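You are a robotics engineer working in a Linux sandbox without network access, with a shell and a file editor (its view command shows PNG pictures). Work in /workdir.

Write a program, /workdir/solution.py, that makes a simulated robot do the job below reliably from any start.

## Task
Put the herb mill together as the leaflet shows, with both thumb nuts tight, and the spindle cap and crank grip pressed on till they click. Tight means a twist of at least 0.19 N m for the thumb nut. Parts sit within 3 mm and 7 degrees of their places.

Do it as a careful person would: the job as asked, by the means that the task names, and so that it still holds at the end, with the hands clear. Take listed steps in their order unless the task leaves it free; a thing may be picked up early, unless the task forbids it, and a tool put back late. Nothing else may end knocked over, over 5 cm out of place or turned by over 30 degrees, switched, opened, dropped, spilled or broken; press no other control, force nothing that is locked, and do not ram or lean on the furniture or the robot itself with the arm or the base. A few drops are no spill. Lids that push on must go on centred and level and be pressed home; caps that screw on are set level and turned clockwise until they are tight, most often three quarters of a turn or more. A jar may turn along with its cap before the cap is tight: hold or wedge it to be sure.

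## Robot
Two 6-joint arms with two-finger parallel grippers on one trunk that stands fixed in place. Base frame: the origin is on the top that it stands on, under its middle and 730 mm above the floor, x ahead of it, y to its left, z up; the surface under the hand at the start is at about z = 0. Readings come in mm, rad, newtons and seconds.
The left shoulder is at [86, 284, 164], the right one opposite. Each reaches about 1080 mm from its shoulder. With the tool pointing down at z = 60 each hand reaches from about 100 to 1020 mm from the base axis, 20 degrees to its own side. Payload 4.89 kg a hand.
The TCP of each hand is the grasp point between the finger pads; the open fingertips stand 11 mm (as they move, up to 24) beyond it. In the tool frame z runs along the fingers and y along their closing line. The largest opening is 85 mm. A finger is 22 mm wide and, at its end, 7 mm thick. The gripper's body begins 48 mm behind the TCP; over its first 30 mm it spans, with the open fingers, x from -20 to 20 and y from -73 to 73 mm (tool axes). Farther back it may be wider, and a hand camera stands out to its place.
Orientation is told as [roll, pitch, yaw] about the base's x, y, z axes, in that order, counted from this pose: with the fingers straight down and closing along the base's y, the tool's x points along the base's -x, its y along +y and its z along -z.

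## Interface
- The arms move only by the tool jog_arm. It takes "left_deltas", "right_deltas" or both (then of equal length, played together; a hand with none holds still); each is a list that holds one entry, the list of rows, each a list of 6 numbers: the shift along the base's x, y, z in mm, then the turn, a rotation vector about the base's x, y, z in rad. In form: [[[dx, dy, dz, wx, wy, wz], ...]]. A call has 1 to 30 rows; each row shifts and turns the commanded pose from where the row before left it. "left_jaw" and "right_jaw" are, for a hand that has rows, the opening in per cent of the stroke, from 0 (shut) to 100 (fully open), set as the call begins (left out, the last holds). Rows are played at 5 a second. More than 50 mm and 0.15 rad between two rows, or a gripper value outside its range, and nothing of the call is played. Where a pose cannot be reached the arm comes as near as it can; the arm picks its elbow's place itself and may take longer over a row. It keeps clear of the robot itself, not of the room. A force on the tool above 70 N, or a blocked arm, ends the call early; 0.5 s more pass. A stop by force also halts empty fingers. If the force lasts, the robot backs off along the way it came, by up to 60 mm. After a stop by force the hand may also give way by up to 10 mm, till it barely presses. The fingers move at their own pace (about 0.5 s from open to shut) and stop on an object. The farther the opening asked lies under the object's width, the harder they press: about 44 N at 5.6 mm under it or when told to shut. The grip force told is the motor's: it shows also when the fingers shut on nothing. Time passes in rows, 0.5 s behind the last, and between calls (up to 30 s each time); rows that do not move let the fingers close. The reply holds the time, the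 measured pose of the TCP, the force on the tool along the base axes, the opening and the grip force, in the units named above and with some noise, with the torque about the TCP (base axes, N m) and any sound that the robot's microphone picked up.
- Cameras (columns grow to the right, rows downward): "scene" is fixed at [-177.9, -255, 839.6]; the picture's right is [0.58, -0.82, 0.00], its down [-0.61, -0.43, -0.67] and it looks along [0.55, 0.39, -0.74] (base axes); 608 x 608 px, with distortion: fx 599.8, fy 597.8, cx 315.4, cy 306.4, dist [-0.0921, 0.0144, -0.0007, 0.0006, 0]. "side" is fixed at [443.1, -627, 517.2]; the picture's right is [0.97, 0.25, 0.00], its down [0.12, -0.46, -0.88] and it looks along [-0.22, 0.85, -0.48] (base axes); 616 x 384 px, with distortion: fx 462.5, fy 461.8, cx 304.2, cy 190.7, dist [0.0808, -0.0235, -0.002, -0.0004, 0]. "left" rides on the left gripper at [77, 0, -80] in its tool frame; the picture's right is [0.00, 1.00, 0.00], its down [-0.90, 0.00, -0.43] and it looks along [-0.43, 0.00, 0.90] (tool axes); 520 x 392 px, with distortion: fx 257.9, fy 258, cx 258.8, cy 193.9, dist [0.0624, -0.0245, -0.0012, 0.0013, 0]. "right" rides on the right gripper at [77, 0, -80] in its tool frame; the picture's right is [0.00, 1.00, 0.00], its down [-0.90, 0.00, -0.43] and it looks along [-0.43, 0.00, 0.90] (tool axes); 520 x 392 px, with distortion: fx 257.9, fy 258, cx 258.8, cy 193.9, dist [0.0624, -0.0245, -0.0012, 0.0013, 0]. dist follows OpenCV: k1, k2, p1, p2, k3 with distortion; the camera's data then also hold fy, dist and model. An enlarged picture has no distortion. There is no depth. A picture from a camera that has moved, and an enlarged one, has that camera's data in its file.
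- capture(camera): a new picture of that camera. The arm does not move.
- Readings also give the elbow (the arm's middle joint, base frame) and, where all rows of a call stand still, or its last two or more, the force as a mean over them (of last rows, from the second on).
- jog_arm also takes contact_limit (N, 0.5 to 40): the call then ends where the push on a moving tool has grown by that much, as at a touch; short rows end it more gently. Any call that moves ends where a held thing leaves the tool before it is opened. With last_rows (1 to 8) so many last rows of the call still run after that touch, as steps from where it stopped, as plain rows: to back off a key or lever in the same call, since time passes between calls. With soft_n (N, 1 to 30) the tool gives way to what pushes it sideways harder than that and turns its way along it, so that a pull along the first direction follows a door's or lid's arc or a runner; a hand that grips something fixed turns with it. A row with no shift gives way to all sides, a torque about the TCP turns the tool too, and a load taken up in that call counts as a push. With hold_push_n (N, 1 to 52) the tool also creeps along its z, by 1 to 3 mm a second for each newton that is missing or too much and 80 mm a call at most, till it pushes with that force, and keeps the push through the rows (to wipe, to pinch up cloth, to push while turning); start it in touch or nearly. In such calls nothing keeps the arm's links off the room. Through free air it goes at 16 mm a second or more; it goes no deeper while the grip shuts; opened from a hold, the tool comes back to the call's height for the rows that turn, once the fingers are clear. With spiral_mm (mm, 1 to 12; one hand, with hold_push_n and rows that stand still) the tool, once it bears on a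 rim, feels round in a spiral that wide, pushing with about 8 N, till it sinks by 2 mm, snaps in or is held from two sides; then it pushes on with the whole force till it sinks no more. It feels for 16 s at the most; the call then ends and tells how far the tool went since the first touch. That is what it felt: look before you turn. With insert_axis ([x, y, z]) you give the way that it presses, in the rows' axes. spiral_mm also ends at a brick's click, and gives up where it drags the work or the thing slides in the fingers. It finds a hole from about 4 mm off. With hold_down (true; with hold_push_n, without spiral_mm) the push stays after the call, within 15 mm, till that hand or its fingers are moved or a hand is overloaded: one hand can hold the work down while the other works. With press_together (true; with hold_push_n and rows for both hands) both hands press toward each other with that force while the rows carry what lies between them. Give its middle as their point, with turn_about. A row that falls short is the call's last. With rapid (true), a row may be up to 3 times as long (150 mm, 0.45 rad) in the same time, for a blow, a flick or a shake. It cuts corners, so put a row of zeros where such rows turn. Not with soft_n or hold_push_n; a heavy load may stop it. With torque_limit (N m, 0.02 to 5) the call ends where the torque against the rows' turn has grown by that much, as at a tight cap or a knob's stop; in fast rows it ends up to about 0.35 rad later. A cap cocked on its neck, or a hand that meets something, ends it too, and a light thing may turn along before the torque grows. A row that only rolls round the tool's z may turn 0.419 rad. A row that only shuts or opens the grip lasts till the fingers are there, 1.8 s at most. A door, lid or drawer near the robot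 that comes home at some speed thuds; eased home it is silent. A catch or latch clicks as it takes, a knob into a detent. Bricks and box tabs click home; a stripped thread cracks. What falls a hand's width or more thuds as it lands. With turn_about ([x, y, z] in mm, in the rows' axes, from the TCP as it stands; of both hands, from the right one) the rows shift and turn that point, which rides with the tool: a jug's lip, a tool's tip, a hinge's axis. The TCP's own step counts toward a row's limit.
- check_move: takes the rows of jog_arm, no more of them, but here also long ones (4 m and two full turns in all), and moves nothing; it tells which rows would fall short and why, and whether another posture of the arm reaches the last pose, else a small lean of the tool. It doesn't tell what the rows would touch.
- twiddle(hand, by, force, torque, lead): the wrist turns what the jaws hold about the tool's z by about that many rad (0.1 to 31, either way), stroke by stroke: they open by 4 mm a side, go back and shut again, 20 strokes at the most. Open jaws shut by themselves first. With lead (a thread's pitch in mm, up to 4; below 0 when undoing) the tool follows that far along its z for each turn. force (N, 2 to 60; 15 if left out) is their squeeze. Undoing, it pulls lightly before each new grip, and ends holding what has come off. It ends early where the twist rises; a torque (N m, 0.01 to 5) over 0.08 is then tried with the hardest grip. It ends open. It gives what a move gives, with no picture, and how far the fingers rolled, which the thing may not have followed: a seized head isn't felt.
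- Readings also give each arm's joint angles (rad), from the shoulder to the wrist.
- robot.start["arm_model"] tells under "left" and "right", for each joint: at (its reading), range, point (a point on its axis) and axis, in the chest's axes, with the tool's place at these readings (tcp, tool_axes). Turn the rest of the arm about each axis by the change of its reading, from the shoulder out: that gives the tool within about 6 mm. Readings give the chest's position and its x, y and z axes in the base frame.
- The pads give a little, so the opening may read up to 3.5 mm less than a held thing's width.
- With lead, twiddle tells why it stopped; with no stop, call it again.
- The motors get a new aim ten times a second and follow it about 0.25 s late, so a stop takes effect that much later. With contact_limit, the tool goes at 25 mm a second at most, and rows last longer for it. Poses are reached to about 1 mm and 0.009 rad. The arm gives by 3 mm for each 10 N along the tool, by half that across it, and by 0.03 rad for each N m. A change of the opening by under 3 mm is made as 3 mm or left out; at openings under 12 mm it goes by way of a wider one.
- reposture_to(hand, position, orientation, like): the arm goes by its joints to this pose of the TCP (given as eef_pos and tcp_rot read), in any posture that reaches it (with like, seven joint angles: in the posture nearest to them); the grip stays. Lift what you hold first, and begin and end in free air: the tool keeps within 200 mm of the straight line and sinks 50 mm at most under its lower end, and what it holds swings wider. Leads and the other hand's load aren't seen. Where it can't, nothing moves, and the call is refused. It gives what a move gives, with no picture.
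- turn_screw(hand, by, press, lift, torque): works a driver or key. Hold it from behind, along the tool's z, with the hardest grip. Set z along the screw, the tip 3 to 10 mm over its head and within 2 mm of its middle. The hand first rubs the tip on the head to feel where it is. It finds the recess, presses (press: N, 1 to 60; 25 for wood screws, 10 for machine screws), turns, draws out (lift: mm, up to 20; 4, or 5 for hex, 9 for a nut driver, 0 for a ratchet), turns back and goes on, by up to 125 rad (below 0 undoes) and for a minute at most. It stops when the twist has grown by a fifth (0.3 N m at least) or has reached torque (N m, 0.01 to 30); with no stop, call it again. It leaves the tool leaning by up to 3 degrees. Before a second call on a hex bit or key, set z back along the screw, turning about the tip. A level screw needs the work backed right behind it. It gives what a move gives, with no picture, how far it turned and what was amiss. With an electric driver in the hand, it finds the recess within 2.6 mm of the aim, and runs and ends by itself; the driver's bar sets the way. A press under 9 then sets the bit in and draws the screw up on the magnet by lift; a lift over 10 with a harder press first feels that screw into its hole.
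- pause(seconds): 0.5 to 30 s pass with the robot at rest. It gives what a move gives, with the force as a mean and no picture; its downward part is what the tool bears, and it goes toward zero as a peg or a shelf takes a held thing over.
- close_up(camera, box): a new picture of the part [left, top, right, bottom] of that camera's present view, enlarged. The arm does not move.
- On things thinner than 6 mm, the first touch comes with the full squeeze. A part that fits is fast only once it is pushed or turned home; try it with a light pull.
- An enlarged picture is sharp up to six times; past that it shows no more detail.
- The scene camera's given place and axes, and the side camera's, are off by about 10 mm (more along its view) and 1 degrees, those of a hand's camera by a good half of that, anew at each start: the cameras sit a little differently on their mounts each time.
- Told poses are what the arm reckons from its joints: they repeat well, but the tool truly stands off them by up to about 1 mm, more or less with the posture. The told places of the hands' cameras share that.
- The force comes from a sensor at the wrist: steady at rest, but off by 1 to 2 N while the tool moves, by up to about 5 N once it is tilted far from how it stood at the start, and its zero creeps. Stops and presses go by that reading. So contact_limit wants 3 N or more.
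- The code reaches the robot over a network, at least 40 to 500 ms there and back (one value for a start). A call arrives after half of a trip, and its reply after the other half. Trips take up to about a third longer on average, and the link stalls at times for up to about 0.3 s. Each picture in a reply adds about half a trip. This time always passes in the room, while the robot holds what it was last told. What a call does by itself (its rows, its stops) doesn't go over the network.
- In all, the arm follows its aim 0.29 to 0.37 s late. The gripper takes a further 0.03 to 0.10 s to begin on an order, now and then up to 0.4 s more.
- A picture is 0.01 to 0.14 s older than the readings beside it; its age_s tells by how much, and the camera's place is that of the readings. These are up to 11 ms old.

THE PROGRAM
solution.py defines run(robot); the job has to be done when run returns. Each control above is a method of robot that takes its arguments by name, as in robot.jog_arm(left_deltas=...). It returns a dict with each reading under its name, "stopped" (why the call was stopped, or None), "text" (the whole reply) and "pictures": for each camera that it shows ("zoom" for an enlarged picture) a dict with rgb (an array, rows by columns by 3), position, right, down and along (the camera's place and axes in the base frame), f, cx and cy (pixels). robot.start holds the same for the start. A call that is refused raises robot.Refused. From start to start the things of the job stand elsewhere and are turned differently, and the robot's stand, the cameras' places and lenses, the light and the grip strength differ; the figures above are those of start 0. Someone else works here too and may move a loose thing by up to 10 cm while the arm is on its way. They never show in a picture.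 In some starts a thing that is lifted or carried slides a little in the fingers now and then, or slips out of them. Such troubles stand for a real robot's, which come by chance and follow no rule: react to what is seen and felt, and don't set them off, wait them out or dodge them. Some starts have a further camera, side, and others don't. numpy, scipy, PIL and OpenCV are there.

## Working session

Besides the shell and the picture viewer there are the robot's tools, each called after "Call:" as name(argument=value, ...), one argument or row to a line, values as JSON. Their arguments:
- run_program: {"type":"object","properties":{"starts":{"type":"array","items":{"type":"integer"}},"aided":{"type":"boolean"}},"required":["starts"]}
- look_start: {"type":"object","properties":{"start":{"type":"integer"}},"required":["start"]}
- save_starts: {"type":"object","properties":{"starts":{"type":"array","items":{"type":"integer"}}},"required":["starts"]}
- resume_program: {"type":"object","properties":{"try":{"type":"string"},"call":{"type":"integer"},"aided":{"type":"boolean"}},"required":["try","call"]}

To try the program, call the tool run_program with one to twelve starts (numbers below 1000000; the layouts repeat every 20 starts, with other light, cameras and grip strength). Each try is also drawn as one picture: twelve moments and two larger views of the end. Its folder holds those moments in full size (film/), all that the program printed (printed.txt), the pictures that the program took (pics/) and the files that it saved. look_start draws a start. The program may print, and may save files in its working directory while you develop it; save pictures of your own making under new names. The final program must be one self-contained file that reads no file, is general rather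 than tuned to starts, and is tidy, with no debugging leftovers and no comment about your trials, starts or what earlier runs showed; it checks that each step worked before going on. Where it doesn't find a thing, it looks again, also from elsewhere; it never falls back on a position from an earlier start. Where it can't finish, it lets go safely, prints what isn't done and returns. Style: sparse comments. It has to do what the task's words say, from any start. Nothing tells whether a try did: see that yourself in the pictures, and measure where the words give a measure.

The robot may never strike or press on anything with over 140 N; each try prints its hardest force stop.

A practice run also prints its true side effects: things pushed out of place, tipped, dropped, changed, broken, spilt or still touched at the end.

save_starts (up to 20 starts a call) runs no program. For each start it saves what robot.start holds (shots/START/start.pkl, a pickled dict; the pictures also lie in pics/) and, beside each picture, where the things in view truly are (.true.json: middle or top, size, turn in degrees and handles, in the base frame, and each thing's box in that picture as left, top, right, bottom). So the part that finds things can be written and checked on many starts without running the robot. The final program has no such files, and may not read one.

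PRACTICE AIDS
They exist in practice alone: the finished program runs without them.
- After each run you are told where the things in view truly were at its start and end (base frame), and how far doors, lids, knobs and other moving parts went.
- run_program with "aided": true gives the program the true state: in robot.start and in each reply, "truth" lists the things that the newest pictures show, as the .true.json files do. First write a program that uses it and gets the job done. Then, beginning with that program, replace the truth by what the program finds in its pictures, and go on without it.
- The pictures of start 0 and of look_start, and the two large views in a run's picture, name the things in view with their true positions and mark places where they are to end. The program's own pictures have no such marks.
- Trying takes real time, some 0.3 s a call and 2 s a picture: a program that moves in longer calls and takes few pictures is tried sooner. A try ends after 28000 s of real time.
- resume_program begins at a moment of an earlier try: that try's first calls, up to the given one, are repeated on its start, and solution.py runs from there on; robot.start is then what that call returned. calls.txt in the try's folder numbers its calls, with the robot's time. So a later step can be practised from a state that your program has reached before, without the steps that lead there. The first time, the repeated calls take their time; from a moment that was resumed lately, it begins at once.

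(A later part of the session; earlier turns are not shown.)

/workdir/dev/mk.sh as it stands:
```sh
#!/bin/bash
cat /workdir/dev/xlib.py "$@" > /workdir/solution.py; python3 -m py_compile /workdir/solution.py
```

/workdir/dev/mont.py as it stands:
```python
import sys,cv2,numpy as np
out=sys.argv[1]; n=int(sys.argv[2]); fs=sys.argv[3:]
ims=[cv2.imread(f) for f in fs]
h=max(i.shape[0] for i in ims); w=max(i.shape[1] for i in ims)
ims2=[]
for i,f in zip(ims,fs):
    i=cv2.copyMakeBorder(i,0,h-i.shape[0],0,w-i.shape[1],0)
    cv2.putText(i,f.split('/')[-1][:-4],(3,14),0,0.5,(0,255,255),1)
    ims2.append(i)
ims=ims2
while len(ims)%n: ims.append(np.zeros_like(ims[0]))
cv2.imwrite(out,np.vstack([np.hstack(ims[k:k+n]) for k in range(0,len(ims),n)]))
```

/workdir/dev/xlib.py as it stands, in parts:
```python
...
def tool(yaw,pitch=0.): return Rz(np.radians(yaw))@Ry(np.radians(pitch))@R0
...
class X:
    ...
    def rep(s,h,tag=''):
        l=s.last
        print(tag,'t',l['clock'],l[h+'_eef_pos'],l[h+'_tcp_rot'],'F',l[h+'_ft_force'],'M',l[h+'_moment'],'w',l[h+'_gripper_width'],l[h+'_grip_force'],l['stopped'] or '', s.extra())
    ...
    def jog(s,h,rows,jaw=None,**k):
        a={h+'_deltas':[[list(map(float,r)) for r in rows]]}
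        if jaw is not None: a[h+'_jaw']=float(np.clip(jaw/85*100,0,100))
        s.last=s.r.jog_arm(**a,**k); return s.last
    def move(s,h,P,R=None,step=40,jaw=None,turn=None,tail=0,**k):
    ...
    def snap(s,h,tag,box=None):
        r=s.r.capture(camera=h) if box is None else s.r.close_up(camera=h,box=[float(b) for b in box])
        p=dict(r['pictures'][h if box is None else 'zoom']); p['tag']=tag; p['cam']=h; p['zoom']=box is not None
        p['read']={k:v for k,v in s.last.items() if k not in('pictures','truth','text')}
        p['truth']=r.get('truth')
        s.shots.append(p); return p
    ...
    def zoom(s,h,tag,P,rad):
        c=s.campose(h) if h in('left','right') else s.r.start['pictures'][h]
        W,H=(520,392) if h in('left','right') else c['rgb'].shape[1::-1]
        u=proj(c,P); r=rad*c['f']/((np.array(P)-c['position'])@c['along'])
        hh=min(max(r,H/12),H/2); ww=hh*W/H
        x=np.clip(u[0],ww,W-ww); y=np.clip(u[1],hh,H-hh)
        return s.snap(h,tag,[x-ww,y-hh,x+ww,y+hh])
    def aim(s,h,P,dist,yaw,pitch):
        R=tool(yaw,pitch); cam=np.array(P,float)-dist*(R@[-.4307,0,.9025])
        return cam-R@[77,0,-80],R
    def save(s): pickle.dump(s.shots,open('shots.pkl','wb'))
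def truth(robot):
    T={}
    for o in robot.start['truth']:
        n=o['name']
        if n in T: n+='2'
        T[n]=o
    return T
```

```bash
cd /workdir; cut -c1-330 runs/003_start2/printed.txt; ls runs/003_start2;  python3 dev/mont.py v/m.png 2 $(ls runs/003_start2/pics/*zoom*.png | head -4)
```

```text
<class 'list'> [{'name': 'mill housing', 'centre': [274.0, 108.0, 52.0], 'size': [160.0, 135.0, 104.0], 'yaw': 27.0, 'tilt': 0, 'foot_top_z': [0.0, 104.0]}, {'name': 'catch drawer', 'centre': [311.0, 356.0, 19.0], 'size': [60.0, 106.0, 38.0], 'yaw': -116.0, 'tilt': 0, 'foot_top_z': [0.0, 38.0]}, {'name': 'spindle', 'centre': [42
zero t 0.9 [443.7, 343.0, 271.4] [0.0, 0.002, -0.002] F [-0.1, 0.1, 0.0] M [-0.02, -0.01, 0.0] w 85.2 0.1  
zero t 1.8 [443.7, 343.0, 271.3] [0.0, 0.002, -0.002] F [0.1, 0.1, -0.1] M [-0.02, 0.0, 0.0] w 85.2 0.1  
zero t 2.7 [443.7, 343.0, 271.3] [0.0, 0.002, -0.002] F [0.0, 0.0, 0.0] M [0.01, 0.0, 0.0] w 85.2 0.1  
mv t 3.8 [400.1, 329.5, 300.2] [0.002, -0.002, -0.001] F [0.1, 0.3, -0.2] M [-0.02, 0.02, 0.0] w 85.2 0.1  
zero t 4.7 [400.4, 329.4, 300.1] [0.0, 0.002, -0.002] F [0.0, 0.4, -0.4] M [-0.04, 0.01, 0.0] w 85.2 0.0  
zero t 5.6 [400.4, 329.4, 300.1] [0.0, 0.002, -0.002] F [0.2, 0.3, -0.2] M [-0.02, 0.03, 0.0] w 85.2 0.1  
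zero t 6.5 [400.4, 329.4, 300.1] [0.0, 0.002, -0.002] F [0.2, 0.5, -0.3] M [-0.05, 0.04, 0.0] w 85.2 0.0  
small t 7.4 [400.4, 329.4, 300.2] [0.0, 0.002, -0.002] F [0.1, 0.3, -0.5] M [-0.03, 0.02, -0.01] w 85.2 0.1  
small t 8.3 [400.4, 329.4, 300.2] [0.0, 0.002, -0.002] F [0.2, 0.3, -0.4] M [-0.02, 0.03, 0.01] w 85.2 0.1  
small t 9.2 [401.3, 330.0, 299.9] [0.0, 0.002, -0.002] F [-0.1, 0.2, -0.2] M [-0.02, 0.0, 0.0] w 85.2 0.2  
small t 10.1 [401.2, 330.0, 299.9] [0.0, 0.002, -0.002] F [-0.2, 0.2, -0.3] M [-0.03, -0.02, 0.01] w 85.2 0.0  
small t 11.0 [401.3, 330.0, 299.9] [0.0, 0.002, -0.002] F [-0.1, 0.1, -0.1] M [0.0, -0.01, 0.0] w 85.2 0.0  
small t 11.9 [401.3, 330.0, 299.9] [0.0, 0.002, -0.002] F [0.0, 0.3, -0.2] M [-0.05, 0.01, 0.0] w 85.2 0.1  
small t 12.9 [400.5, 329.3, 299.9] [0.0, 0.002, -0.002] F [-0.1, 0.2, 0.0] M [-0.02, -0.02, -0.01] w 85.2 0.1  
mv t 15.2 [400.1, 330.5, 299.7] [0.003, 0.0, 1.053] F [0.1, 0.1, 0.0] M [-0.01, 0.0, 0.0] w 85.2 0.0  
zero t 16.1 [400.0, 330.5, 299.7] [0.003, 0.0, 1.051] F [0.0, 0.2, -0.1] M [-0.01, 0.0, 0.0] w 85.2 0.1  
12.653539896011353
mv t 18.6 [400.0, 330.0, 299.9] [0.0, 0.002, -0.002] F [0.1, 0.0, 0.3] M [-0.01, 0.01, -0.01] w 0.0 21.1  
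mv t 20.9 [233.5, 466.0, 299.5] [-0.005, -0.007, 0.0] F [0.1, 0.0, 0.3] M [0.02, 0.02, 0.0] w 0.0 21.0  left hand out of reach, approached as far as the arm can: row 6 (row 6: the arm would meet the robot's body; short by 5.0 mm and 0.0 rad)
STOP stopped in row 3 (left hand): the arm was blocked; the commanded pose is now the measured one
mv t 22.1 [288.6, 474.3, 301.3] [0.003, 0.004, 0.0] F [-0.3, -0.1, 0.0] M [0.0, -0.06, 0.01] w 0.0 20.6 stopped in row 3 (left hand): the arm was blocked; the commanded pose is now the measured one the left forearm leant on something, up to 48 N | hardest press of base, trunk or arm so far: 32 N | stops so far: 1 | stopped in ro
STOP stopped in row 2 (left hand): the arm was blocked (forearm on something outside); the commanded pose is now the measured one
mv t 23.9 [289.8, 461.6, 293.2] [0.005, 0.002, 0.0] F [-0.3, 0.3, -0.1] M [-0.05, -0.04, -0.01] w 0.0 21.0 stopped in row 2 (left hand): the arm was blocked (forearm on something outside); the commanded pose is now the measured one the left forearm leant on something, up to 35 N | hardest press of base, trunk or arm so far: 35 N
touch t 28.6 [289.9, 461.8, 253.8] [0.003, 0.002, 0.0] F [0.1, 0.0, 0.3] M [-0.02, 0.0, 0.03] w 0.0 21.0  hardest press of base, trunk or arm so far: 35 N | stops so far: 2
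clock: 28.6
left_eef_pos: [289.9, 461.8, 253.8]
left_tcp_rot: [0.003, 0.002, 0.0]
left_ft_force: [0.1, 0.0, 0.3]
left_moment: [-0.02, 0.0, 0.03]
left_gripper_width: 0.0
left_grip_force: 21.0
left_joint angles: [-0.785, -0.782, 0.0, 2.276, 1.496, 1.574, -0.785]
left_elbow: [-146.7, 203.0, 466.0]
right_eef_pos: [556.1, -78.8, 323.4]
right_tcp_rot: [0.001, 0.002, 0.0]
right_ft_force: [0.2, -0.6, -0.5]
right_moment: [0.1, 0.03, 0.01]
right_gripper_width: 85.2
right_grip_force: 0.0
right_joint angles: [0.377, 0.225, 0.0, 1.377, 1.602, 1.569, 0.379]
right_elbow: [146.1, -378.0, 577.9]
left joints allow a turn about the tool's z of: [2.269, -3.84]
chest position: [0.1, 0.1, 164.0]
chest axes: [[1.0, 0.0, 0.0], [0.0, 1.0, 0.0], [0.0, 0.0, 1.0]]
hardest press of base, trunk or arm so far: 35 N
stops so far: 2
zero t 29.9 [289.9, 461.7, 253.8] [0.003, 0.002, 0.0] F [0.1, 0.2, 0.4] M [-0.03, 0.01, 0.03] w 0.0 21.2  hardest press of base, trunk or arm so far: 35 N | stops so far: 2
zero t 31.2 [289.9, 461.7, 253.8] [0.003, 0.002, 0.0] F [0.1, 0.2, 0.5] M [-0.05, 0.02, 0.02] w 0.0 20.9  hardest press of base, trunk or arm so far: 35 N | stops so far: 2
push t 32.5 [290.1, 461.8, 252.9] [0.003, 0.002, 0.0] F [-0.1, 0.1, 0.7] M [0.0, -0.02, 0.02] w 0.0 20.4  hardest press of base, trunk or arm so far: 35 N | stops so far: 2
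push t 33.8 [289.9, 461.8, 251.7] [0.003, 0.002, 0.0] F [0.0, 0.3, 0.6] M [-0.05, -0.02, 0.02] w 0.0 21.0  hardest press of base, trunk or arm so far: 35 N | stops so far: 2
push t 35.1 [289.8, 461.8, 250.6] [0.003, 0.002, 0.0] F [0.0, 0.5, 0.6] M [-0.07, -0.02, 0.03] w 0.0 20.4  hardest press of base, trunk or arm so far: 35 N | stops so far: 2
push t 36.4 [290.1, 461.9, 249.6] [0.003, 0.002, 0.0] F [-0.1, 0.7, 0.5] M [-0.09, -0.02, 0.01] w 0.0 20.8  hardest press of base, trunk or arm so far: 35 N | stops so far: 2
zero t 37.7 [290.1, 461.9, 249.6] [0.003, 0.002, 0.0] F [0.0, 0.5, 0.5] M [-0.06, 0.0, 0.02] w 0.0 21.1  hardest press of base, trunk or arm so far: 35 N | stops so far: 2
zero t 39.0 [290.1, 461.9, 249.6] [0.003, 0.002, 0.0] F [0.1, 0.7, 0.4] M [-0.11, 0.0, 0.02] w 0.0 20.9  hardest press of base, trunk or arm so far: 35 N | stops so far: 2
up t 39.9 [289.9, 461.8, 269.3] [0.005, 0.0, 0.0] F [-0.2, 0.5, -0.3] M [-0.08, -0.02, 0.0] w 0.0 21.3  hardest press of base, trunk or arm so far: 35 N | stops so far: 2
touch t 45.6 [289.9, 461.5, 244.1] [0.004, 0.002, 0.0] F [0.1, 0.5, 0.2] M [-0.08, 0.0, 0.02] w 0.0 20.8  hardest press of base, trunk or arm so far: 35 N | stops so far: 2
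up t 46.5 [289.8, 461.6, 264.8] [0.005, 0.0, 0.0] F [0.1, 0.4, -0.1] M [-0.07, 0.01, -0.01] w 85.2 0.0  hardest press of base, trunk or arm so far: 35 N | stops so far: 2
up t 47.8 [289.8, 461.6, 264.6] [0.004, 0.002, 0.0] F [0.1, 0.3, -0.2] M [-0.04, 0.01, -0.01] w 85.2 0.1  hardest press of base, trunk or arm so far: 35 N | stops so far: 2
touch t 53.5 [290.1, 461.9, 214.5] [0.004, 0.002, 0.0] F [0.0, 0.2, 0.6] M [-0.03, 0.01, 0.0] w 85.2 0.0  hardest press of base, trunk or arm so far: 35 N | stops so far: 2
up t 55.9 [290.2, 461.6, 234.4] [0.004, 0.002, 0.0] F [-0.6, 0.3, -0.4] M [-0.06, -0.08, -0.02] w 60.3 0.1  hardest press of base, trunk or arm so far: 35 N | stops so far: 2
touch t 61.6 [289.9, 461.7, 209.6] [0.004, 0.002, 0.0] F [-0.5, 0.4, 0.9] M [-0.06, -0.08, 0.03] w 60.0 0.0  hardest press of base, trunk or arm so far: 35 N | stops so far: 2
up t 64.0 [290.1, 461.7, 229.4] [0.005, 0.0, 0.0] F [0.0, 0.1, 0.2] M [-0.03, 0.0, -0.01] w 40.5 0.0  hardest press of base, trunk or arm so far: 35 N | stops so far: 2
touch t 69.8 [290.1, 461.4, 204.9] [0.005, 0.0, 0.0] F [-0.4, 0.6, 0.8] M [-0.08, -0.05, 0.01] w 40.5 0.1  hardest press of base, trunk or arm so far: 35 N | stops so far: 2
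up t 72.2 [289.9, 461.4, 224.4] [0.005, 0.0, 0.0] F [-0.4, 0.2, 0.0] M [-0.01, -0.04, -0.01] w 20.4 0.1  hardest press of base, trunk or arm so far: 35 N | stops so far: 2
touch t 77.9 [289.5, 461.4, 199.6] [0.005, 0.0, 0.0] F [0.2, -0.1, 0.8] M [0.01, 0.02, 0.01] w 20.4 0.1  hardest press of base, trunk or arm so far: 35 N | stops so far: 2
up t 79.2 [289.5, 461.3, 319.3] [0.008, 0.0, 0.0] F [-0.2, 0.5, 0.4] M [-0.06, -0.02, 0.0] w 20.4 0.1  hardest press of base, trunk or arm so far: 35 N | stops so far: 2
{'stopped': None, 'text': "left hand would fall short: row 1 (row 1: the arm would meet the robot's body; short by 258.0 mm and 0.0 rad; another posture of the arm reaches the last pose)", 'left hand would fall short': "row 1 (row 1: the arm would meet the robot's body; short by 258.0 mm and 0.0 rad; another posture of the arm r
calls.txt
film
film.png
pics
printed.txt
shots.pkl
solution.py
```

View /workdir/v/m.png

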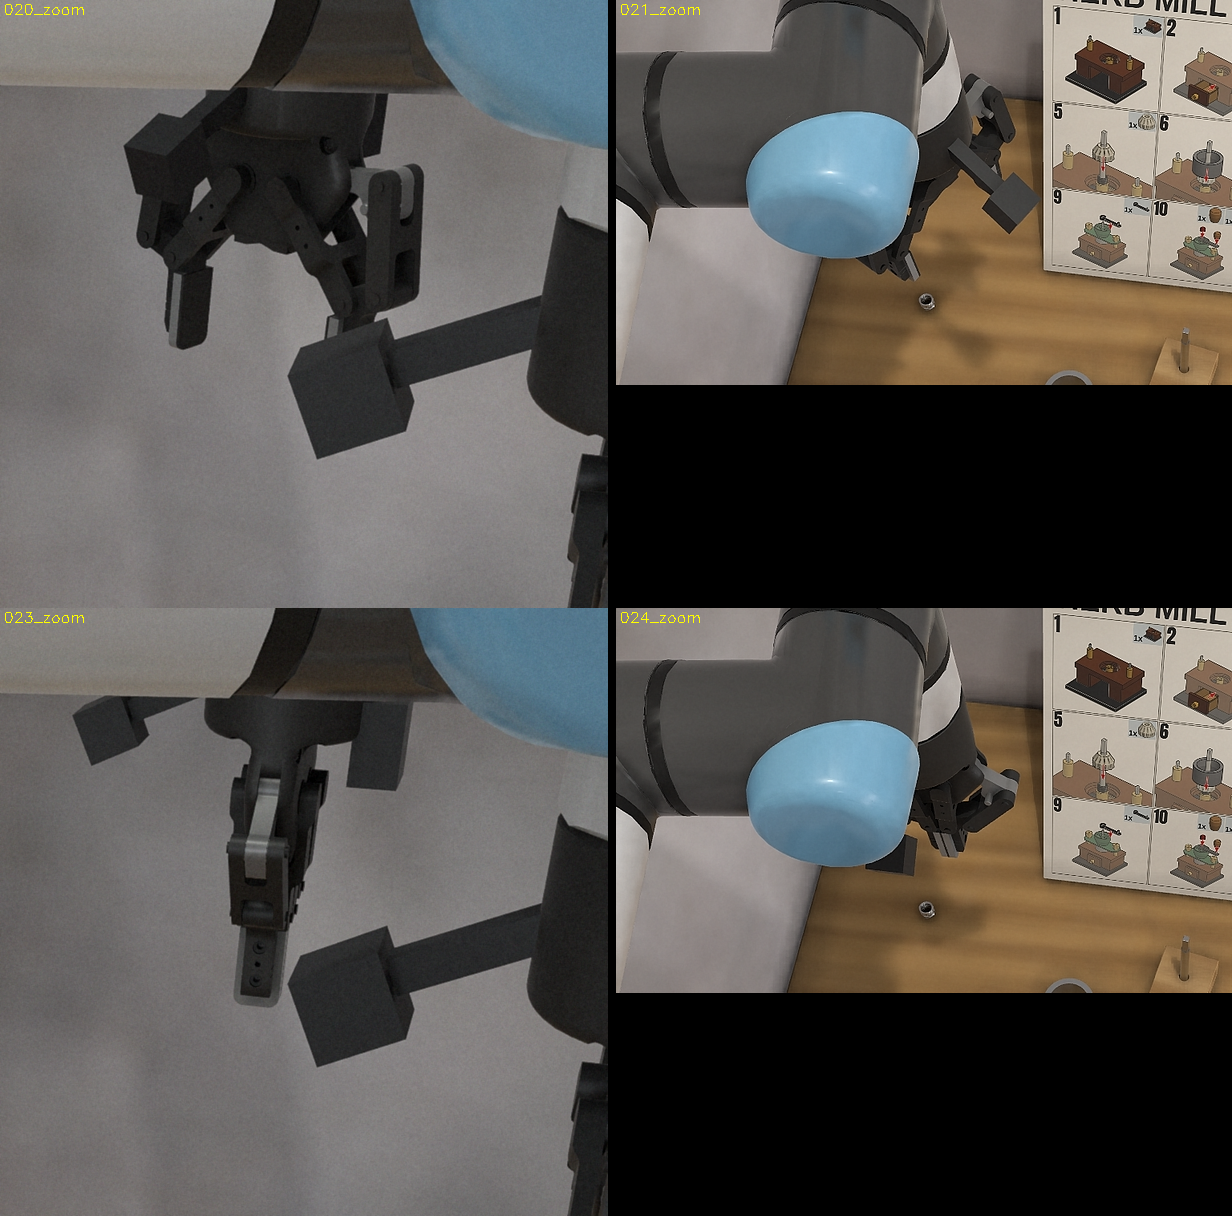

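```bash
cd /workdir; cat > dev/e2.py <<'E'
def run(robot):
    x=X(robot); T=truth(robot)
    C=lambda n: np.array(T[n]['centre'])
    x.move('left',[380,330,330],tool(0))
    h='right'
    x.move(h,[400,-60,300],tool(0))
    for w in (85,50,20,0,85):
        x.jog(h,[[0]*6]*4,jaw=w); x.snap(h,f'fing{w}'); x.snap(h,f'fing{w}z',[90,190,430,392])
    x.snap(h,'fingL',[70,220,200,340]); x.snap(h,'fingR',[320,220,450,340])
    H=np.array([268,120,60.])
    for yaw,pitch,d in [(0,0,300),(0,25,280),(60,0,290),(117,0,290),(117,-25,300),(117,25,280),(170,0,290),(90,25,300),(-60,0,290),(-120,0,290),(0,10,290)]:
        P,R=x.aim(h,H,d,yaw,pitch)
        if abs(yaw+60)<1: x.move(h,P,tool(20))
        x.move(h,P,R,tail=2); x.rep(h,'H')
        x.zoom(h,'housing',H,115); x.zoom(h,'housingz',H+[0,0,15],40)
    x.move(h,[380,-40,260],tool(0))
    for n,rad in (('hopper',65),('thumb nut2',22),('cone burr',25),('crank grip',25),('crank',45)):
        c=C(n)
        for yaw,pitch in [(0,25),(0,-15),(90,-15),(90,10)]:
            if n=='crank' and yaw==0 and pitch<0: yaw=150
            P,R=x.aim(h,c,270 if n in('crank grip','cone burr') else 230,yaw,pitch)
            x.move(h,P,R,tail=2); x.rep(h,n); x.zoom(h,n,c,rad)
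        x.move(h,[330,-60,260],tool(0))
    x.move(h,[400,-200,300],tool(0))
    h='left'
    for w in (85,0,85):
        x.jog(h,[[0]*6]*4,jaw=w); x.snap(h,f'fing{w}'); x.snap(h,f'fing{w}z',[90,190,430,392])
    for yaw,pitch,d in [(0,25,290),(-60,0,290),(-120,0,290),(-160,0,290),(-63,-20,300)]:
        P,R=x.aim(h,H,d,yaw,pitch)
        x.move(h,P,R,tail=2); x.rep(h,'H'); x.zoom(h,'housing',H,115)
    for n,rad in (('catch drawer',60),('ring burr',35),('spindle',65),('burr spring',20)):
        c=C(n)
        for yaw,pitch in [(0,25),(-116,25),(-116,0),(-170,-10),(-26,0)]:
            if n=='burr spring' and yaw<-100: yaw=60 if pitch else 0
            if n=='burr spring' and yaw==-26: continue
            P,R=x.aim(h,c,250,yaw,pitch)
            x.move(h,P,R,tail=2); x.rep(h,n); x.zoom(h,n,c,rad)
            if n=='spindle': x.zoom(h,'spindletop',c+[0,0,40],20)
    x.move(h,[380,300,250],tool(0),tail=2)
    def j(tag):
        l=x.last; c=x.r.pause(seconds=0.5); print(tag,l[h+'_eef_pos'],c[h+'_eef_pos'],l[h+'_tcp_rot'],l[h+'_joint angles'])
    for i in range(12): x.jog(h,[[0.25,0,0,0,0,0]]); j('x')
    for i in range(8): x.jog(h,[[0,0.25,0,0,0,0]]); j('y')
    for i in range(8): x.jog(h,[[0,0,4,0,0,0],[0.25,0,-4,0,0,0]]); j('hop')
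    x.save()
E
dev/mk.sh dev/e2.py
```

```text
(no output)
```

Call:
run_program(
  starts=[2],
  aided=true,
)

```text
start 2: the program ran to its end; ended at 259 s after 219 calls; force stops 0; side effects: pressed on door wall with the arm or base; picture: runs/004_start2/film.png
truly, at the start (base frame, mm): mill housing middle [274.0, 108.0, 52.0], turned 27.0 degrees; catch drawer middle [311.0, 356.0, 19.0], turned -116.0 degrees; spindle middle [428.0, 149.0, 59.0], turned -101.0 degrees; burr spring middle [479.0, 423.0, 6.0], turned -150.0 degrees; cone burr middle [294.0, -55.0, 10.0], turned 125.0 degrees; ring burr middle [386.0, 257.0, 15.0], turned 75.0 degrees; hopper middle [443.0, -77.0, 21.0], turned 92.0 degrees; crank middle [154.0, -112.0, 10.0], turned 85.0 degrees; thumb nut middle [312.0, 245.0, 11.0], turned 164.0 degrees; thumb nut middle [378.0, -96.0, 11.0], turned -107.0 degrees; spindle cap middle [103.0, -31.0, 8.0], turned -46.0 degrees; crank grip middle [458.0, 38.0, 16.0], turned -54.0 degrees; leaflet middle [628.0, 100.0, 133.0], turned -90.0 degrees; spindle stand middle [428.0, 149.0, 15.0], turned -101.0 degrees; cornflower tea packet middle [460.0, -272.0, 10.0], turned -90.0 degrees; marigold tea packet middle [360.0, -272.0, 10.0], turned -90.0 degrees
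truly, at the end (base frame, mm): mill housing middle [274.0, 108.0, 52.0], turned 27.0 degrees; catch drawer middle [311.0, 356.0, 19.0], turned -116.0 degrees; spindle middle [428.0, 149.0, 59.0], turned -101.0 degrees; burr spring middle [479.0, 423.0, 6.0], turned -150.0 degrees; cone burr middle [294.0, -55.0, 10.0], turned 125.0 degrees; ring burr middle [386.0, 257.0, 15.0], turned 75.0 degrees; hopper middle [443.0, -77.0, 21.0], turned 92.0 degrees; crank middle [154.0, -112.0, 10.0], turned 85.0 degrees; thumb nut middle [312.0, 245.0, 11.0], turned 164.0 degrees; thumb nut middle [378.0, -96.0, 11.0], turned -107.0 degrees; spindle cap middle [103.0, -31.0, 8.0], turned -46.0 degrees; crank grip middle [458.0, 38.0, 16.0], turned -54.0 degrees; spindle stand middle [428.0, 149.0, 15.0], turned -101.0 degrees; marigold tea packet middle [360.0, -272.0, 10.0], turned -90.0 degrees; cornflower tea packet middle [460.0, -272.0, 10.0], turned -90.0 degrees; lavender tea packet middle [260.0, -272.0, 10.0], turned -90.0 degrees
truly, parts that move: cream mailer left inner wall turns from 90 (shut) to 0 (open) degrees: 0 at the start, 0 to 0 on the way, 0 at the end; cream mailer left wall top turns from 90 (shut) to 0 (open) degrees: 0 at the start, 0 to 0 on the way, 0 at the end; cream mailer left front ear turns from 90 (shut) to 0 (open) degrees: -0 at the start, -0 to -0 on the way, -0 at the end
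8, 300.7, 250.4] [0.002, -0.003, 0.004] [-0.045, -0.421, 0.0, 2.145, 1.73, 1.573, -0.042]
x [381.9, 300.2, 250.1] [381.8, 300.3, 250.1] [0.002, -0.003, 0.002] [-0.044, -0.417, 0.0, 2.143, 1.731, 1.573, -0.04]
x [381.8, 300.3, 250.1] [381.8, 300.3, 250.1] [0.002, -0.003, 0.004] [-0.044, -0.417, 0.0, 2.143, 1.731, 1.573, -0.04]
x [381.8, 300.3, 250.1] [381.8, 300.3, 250.1] [0.002, -0.003, 0.004] [-0.044, -0.417, 0.0, 2.143, 1.731, 1.573, -0.04]
x [381.8, 300.3, 250.1] [381.8, 300.3, 250.1] [0.002, -0.003, 0.004] [-0.044, -0.417, 0.0, 2.143, 1.731, 1.573, -0.04]
y [381.8, 300.3, 250.1] [381.8, 300.3, 250.1] [0.002, -0.003, 0.004] [-0.044, -0.417, 0.0, 2.143, 1.731, 1.573, -0.04]
y [382.7, 300.7, 250.2] [382.7, 300.7, 250.3] [0.002, -0.003, 0.004] [-0.044, -0.414, 0.0, 2.142, 1.731, 1.573, -0.042]
y [382.7, 300.7, 250.3] [382.7, 300.7, 250.3] [0.002, -0.003, 0.004] [-0.044, -0.414, 0.0, 2.142, 1.731, 1.573, -0.042]
y [382.4, 301.3, 250.1] [382.4, 301.3, 250.1] [0.002, -0.003, 0.004] [-0.047, -0.417, 0.0, 2.143, 1.731, 1.573, -0.045]
y [382.4, 301.3, 250.1] [382.4, 301.3, 250.1] [0.002, -0.003, 0.004] [-0.047, -0.415, 0.0, 2.143, 1.731, 1.573, -0.045]
y [382.4, 301.3, 250.1] [382.4, 301.3, 250.1] [0.002, -0.003, 0.004] [-0.047, -0.415, 0.0, 2.143, 1.731, 1.573, -0.045]
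y [382.4, 301.3, 250.1] [382.4, 301.3, 250.1] [0.002, -0.003, 0.004] [-0.047, -0.415, 0.0, 2.143, 1.731, 1.573, -0.045]
y [382.4, 301.3, 250.1] [382.4, 301.3, 250.1] [0.002, -0.003, 0.004] [-0.047, -0.415, 0.0, 2.143, 1.731, 1.573, -0.045]
hop [382.0, 302.5, 249.8] [381.9, 302.5, 249.8] [0.002, -0.003, 0.004] [-0.051, -0.417, 0.0, 2.145, 1.731, 1.573, -0.047]
hop [382.4, 301.5, 250.1] [382.4, 301.5, 250.2] [0.002, -0.003, 0.002] [-0.047, -0.415, 0.0, 2.143, 1.73, 1.573, -0.045]
hop [383.2, 301.9, 250.2] [383.2, 301.9, 250.2] [0.002, -0.003, 0.004] [-0.049, -0.414, 0.0, 2.142, 1.731, 1.573, -0.045]
hop [383.2, 301.9, 250.0] [383.2, 301.9, 250.0] [0.002, -0.003, 0.004] [-0.049, -0.414, 0.0, 2.142, 1.731, 1.573, -0.045]
hop [383.1, 301.9, 250.2] [383.1, 301.9, 250.2] [0.002, -0.003, 0.004] [-0.049, -0.414, 0.0, 2.142, 1.731, 1.573, -0.045]
hop [383.1, 301.9, 249.9] [383.1, 301.9, 249.9] [0.002, -0.003, 0.004] [-0.049, -0.414, 0.0, 2.143, 1.731, 1.573, -0.045]
hop [383.9, 302.0, 250.1] [383.9, 302.0, 250.2] [0.002, -0.003, 0.004] [-0.049, -0.412, 0.0, 2.142, 1.731, 1.573, -0.047]
hop [383.8, 301.9, 250.3] [383.8, 301.9, 250.3] [0.002, -0.003, 0.004] [-0.049, -0.414, 0.0, 2.142, 1.731, 1.573, -0.045]
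```

```bash
cd /workdir; d=$(ls -d runs/* | tail -1); grep -v "^\(H\|hop\|thumb\|cone\|crank\|catch\|ring\|spindle\|burr\).* t [0-9]" $d/printed.txt | cut -c1-200; grep -c . $d/printed.txt;  grep "row" $d/printed.txt | cut -c1-300
```

```text
STOP stopped in row 10 (left hand): the arm was blocked (forearm on something outside); the commanded pose is now the measured one
STOP stopped in row 9 (left hand): the arm was blocked (forearm on something outside); the commanded pose is now the measured one
STOP stopped in row 3 (left hand): the arm was blocked (forearm on something outside); the commanded pose is now the measured one
STOP stopped in row 2 (left hand): the arm was blocked; the commanded pose is now the measured one
x [379.8, 300.7, 250.3] [379.8, 300.7, 250.3] [0.002, -0.003, 0.004] [-0.044, -0.422, 0.0, 2.147, 1.728, 1.573, -0.042]
x [379.8, 300.7, 250.3] [379.8, 300.6, 250.3] [0.002, -0.003, 0.004] [-0.044, -0.422, 0.0, 2.147, 1.728, 1.573, -0.042]
x [380.8, 300.7, 250.4] [380.8, 300.7, 250.4] [0.002, -0.003, 0.004] [-0.045, -0.421, 0.0, 2.145, 1.728, 1.573, -0.042]
x [380.8, 300.7, 250.4] [380.8, 300.7, 250.4] [0.002, -0.003, 0.004] [-0.045, -0.421, 0.0, 2.145, 1.73, 1.573, -0.042]
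x [380.8, 300.7, 250.4] [380.8, 300.7, 250.4] [0.002, -0.003, 0.004] [-0.045, -0.421, 0.0, 2.145, 1.73, 1.573, -0.042]
x [380.8, 300.7, 250.4] [380.8, 300.7, 250.4] [0.002, -0.003, 0.004] [-0.045, -0.421, 0.0, 2.145, 1.73, 1.573, -0.042]
x [380.8, 300.7, 250.4] [380.8, 300.7, 250.4] [0.002, -0.003, 0.004] [-0.045, -0.421, 0.0, 2.145, 1.73, 1.573, -0.042]
x [380.8, 300.7, 250.4] [380.8, 300.7, 250.4] [0.002, -0.003, 0.004] [-0.045, -0.421, 0.0, 2.145, 1.73, 1.573, -0.042]
x [381.9, 300.2, 250.1] [381.8, 300.3, 250.1] [0.002, -0.003, 0.002] [-0.044, -0.417, 0.0, 2.143, 1.731, 1.573, -0.04]
x [381.8, 300.3, 250.1] [381.8, 300.3, 250.1] [0.002, -0.003, 0.004] [-0.044, -0.417, 0.0, 2.143, 1.731, 1.573, -0.04]
x [381.8, 300.3, 250.1] [381.8, 300.3, 250.1] [0.002, -0.003, 0.004] [-0.044, -0.417, 0.0, 2.143, 1.731, 1.573, -0.04]
x [381.8, 300.3, 250.1] [381.8, 300.3, 250.1] [0.002, -0.003, 0.004] [-0.044, -0.417, 0.0, 2.143, 1.731, 1.573, -0.04]
y [381.8, 300.3, 250.1] [381.8, 300.3, 250.1] [0.002, -0.003, 0.004] [-0.044, -0.417, 0.0, 2.143, 1.731, 1.573, -0.04]
y [382.7, 300.7, 250.2] [382.7, 300.7, 250.3] [0.002, -0.003, 0.004] [-0.044, -0.414, 0.0, 2.142, 1.731, 1.573, -0.042]
y [382.7, 300.7, 250.3] [382.7, 300.7, 250.3] [0.002, -0.003, 0.004] [-0.044, -0.414, 0.0, 2.142, 1.731, 1.573, -0.042]
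y [382.4, 301.3, 250.1] [382.4, 301.3, 250.1] [0.002, -0.003, 0.004] [-0.047, -0.417, 0.0, 2.143, 1.731, 1.573, -0.045]
y [382.4, 301.3, 250.1] [382.4, 301.3, 250.1] [0.002, -0.003, 0.004] [-0.047, -0.415, 0.0, 2.143, 1.731, 1.573, -0.045]
y [382.4, 301.3, 250.1] [382.4, 301.3, 250.1] [0.002, -0.003, 0.004] [-0.047, -0.415, 0.0, 2.143, 1.731, 1.573, -0.045]
y [382.4, 301.3, 250.1] [382.4, 301.3, 250.1] [0.002, -0.003, 0.004] [-0.047, -0.415, 0.0, 2.143, 1.731, 1.573, -0.045]
y [382.4, 301.3, 250.1] [382.4, 301.3, 250.1] [0.002, -0.003, 0.004] [-0.047, -0.415, 0.0, 2.143, 1.731, 1.573, -0.045]
hop [382.0, 302.5, 249.8] [381.9, 302.5, 249.8] [0.002, -0.003, 0.004] [-0.051, -0.417, 0.0, 2.145, 1.731, 1.573, -0.047]
hop [382.4, 301.5, 250.1] [382.4, 301.5, 250.2] [0.002, -0.003, 0.002] [-0.047, -0.415, 0.0, 2.143, 1.73, 1.573, -0.045]
hop [383.2, 301.9, 250.2] [383.2, 301.9, 250.2] [0.002, -0.003, 0.004] [-0.049, -0.414, 0.0, 2.142, 1.731, 1.573, -0.045]
hop [383.2, 301.9, 250.0] [383.2, 301.9, 250.0] [0.002, -0.003, 0.004] [-0.049, -0.414, 0.0, 2.142, 1.731, 1.573, -0.045]
hop [383.1, 301.9, 250.2] [383.1, 301.9, 250.2] [0.002, -0.003, 0.004] [-0.049, -0.414, 0.0, 2.142, 1.731, 1.573, -0.045]
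hop [383.1, 301.9, 249.9] [383.1, 301.9, 249.9] [0.002, -0.003, 0.004] [-0.049, -0.414, 0.0, 2.143, 1.731, 1.573, -0.045]
hop [383.9, 302.0, 250.1] [383.9, 302.0, 250.2] [0.002, -0.003, 0.004] [-0.049, -0.412, 0.0, 2.142, 1.731, 1.573, -0.047]
hop [383.8, 301.9, 250.3] [383.8, 301.9, 250.3] [0.002, -0.003, 0.004] [-0.049, -0.414, 0.0, 2.142, 1.731, 1.573, -0.045]
87
STOP stopped in row 10 (left hand): the arm was blocked (forearm on something outside); the commanded pose is now the measured one
H t 131.7 [254.8, 156.3, 237.4] [-0.033, 0.07, -0.908] F [0.2, -0.4, 1.4] M [0.02, -0.02, -0.03] w 85.2 0.0 stopped in row 10 (left hand): the arm was blocked (forearm on something outside); the commanded pose is now the measured one the left forearm leant on something, up to 232 N | hardest press o
catch drawer t 152.5 [359.0, 367.1, 158.0] [-0.024, -0.145, -2.789] F [-0.5, 0.5, 0.2] M [-0.07, -0.07, 0.0] w 85.2 0.0  left hand out of reach, approached as far as the arm can: row 7 (row 7: joint 6 at its end (1 is at the shoulder); short by 6.0 mm and 0.122 rad) | hardest press of base, trunk or
STOP stopped in row 9 (left hand): the arm was blocked (forearm on something outside); the commanded pose is now the measured one
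burr spring t 192.7 [495.3, 372.8, 159.5] [-0.016, 0.377, -0.068] F [0.3, 1.3, 0.1] M [-0.16, 0.03, 0.08] w 85.2 0.1 stopped in row 9 (left hand): the arm was blocked (forearm on something outside); the commanded pose is now the measured one the left forearm leant on something, up to 82 N | hardest 
STOP stopped in row 3 (left hand): the arm was blocked (forearm on something outside); the commanded pose is now the measured one
burr spring t 193.9 [495.3, 377.2, 158.9] [-0.018, 0.382, 0.007] F [-0.2, 0.6, -0.1] M [-0.07, -0.03, 0.05] w 85.2 0.1 stopped in row 3 (left hand): the arm was blocked (forearm on something outside); the commanded pose is now the measured one the left forearm leant on something, up to 28 N | hardes
STOP stopped in row 2 (left hand): the arm was blocked; the commanded pose is now the measured one
burr spring t 195.7 [492.3, 366.8, 158.2] [-0.014, 0.37, 0.005] F [-0.4, 1.0, -0.2] M [-0.13, -0.02, 0.06] w 85.2 0.0 stopped in row 2 (left hand): the arm was blocked; the commanded pose is now the measured one the left forearm leant on something, up to 37 N | hardest press of base, trunk or arm so
```

```bash
cd /workdir; cat > dev/shots.py <<'E'
import pickle,sys,cv2,numpy as np
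def mont(ims,n,out,labels=None,scale=1):
    ims=[cv2.resize(i,None,fx=scale,fy=scale,interpolation=cv2.INTER_AREA if scale<1 else cv2.INTER_CUBIC) if scale!=1 else i.copy() for i in ims]
    h=max(i.shape[0] for i in ims); w=max(i.shape[1] for i in ims)
    ims=[cv2.copyMakeBorder(i,0,h-i.shape[0],0,w-i.shape[1],0) for i in ims]
    if labels:
        for i,l in zip(ims,labels): cv2.putText(i,str(l),(3,14),0,0.5,(255,255,0),1)
    while len(ims)%n: ims.append(np.zeros_like(ims[0]))
    cv2.imwrite(out,np.vstack([np.hstack(ims[k:k+n]) for k in range(0,len(ims),n)])[...,::-1])
def gam(i,g=0.7): return (255*(i/255.)**g).astype(np.uint8)
if __name__=='__main__':
    S=pickle.load(open(sys.argv[1]+'/shots.pkl','rb'))
    sel=[(i,s) for i,s in enumerate(S) if any(s['tag']==t or (t[-1]=='*' and s['tag'].startswith(t[:-1])) or t==str(i) for t in sys.argv[3:])]
    mont([gam(s['rgb']) for i,s in sel],int(sys.argv[2]),'v/m.png',[f"{i} {s['tag']} {s['cam']}" for i,s in sel])
E
python3 dev/shots.py runs/004_start2 4 housing; cp v/m.png v/m2.png; python3 dev/shots.py runs/004_start2 4 hopper "thumb nut2" "cone burr" "crank grip"; cp v/m.png v/m3.png;  python3 dev/shots.py runs/004_start2 4 crank "catch drawer" "ring burr" "burr spring"
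```

```text
(no output)
```

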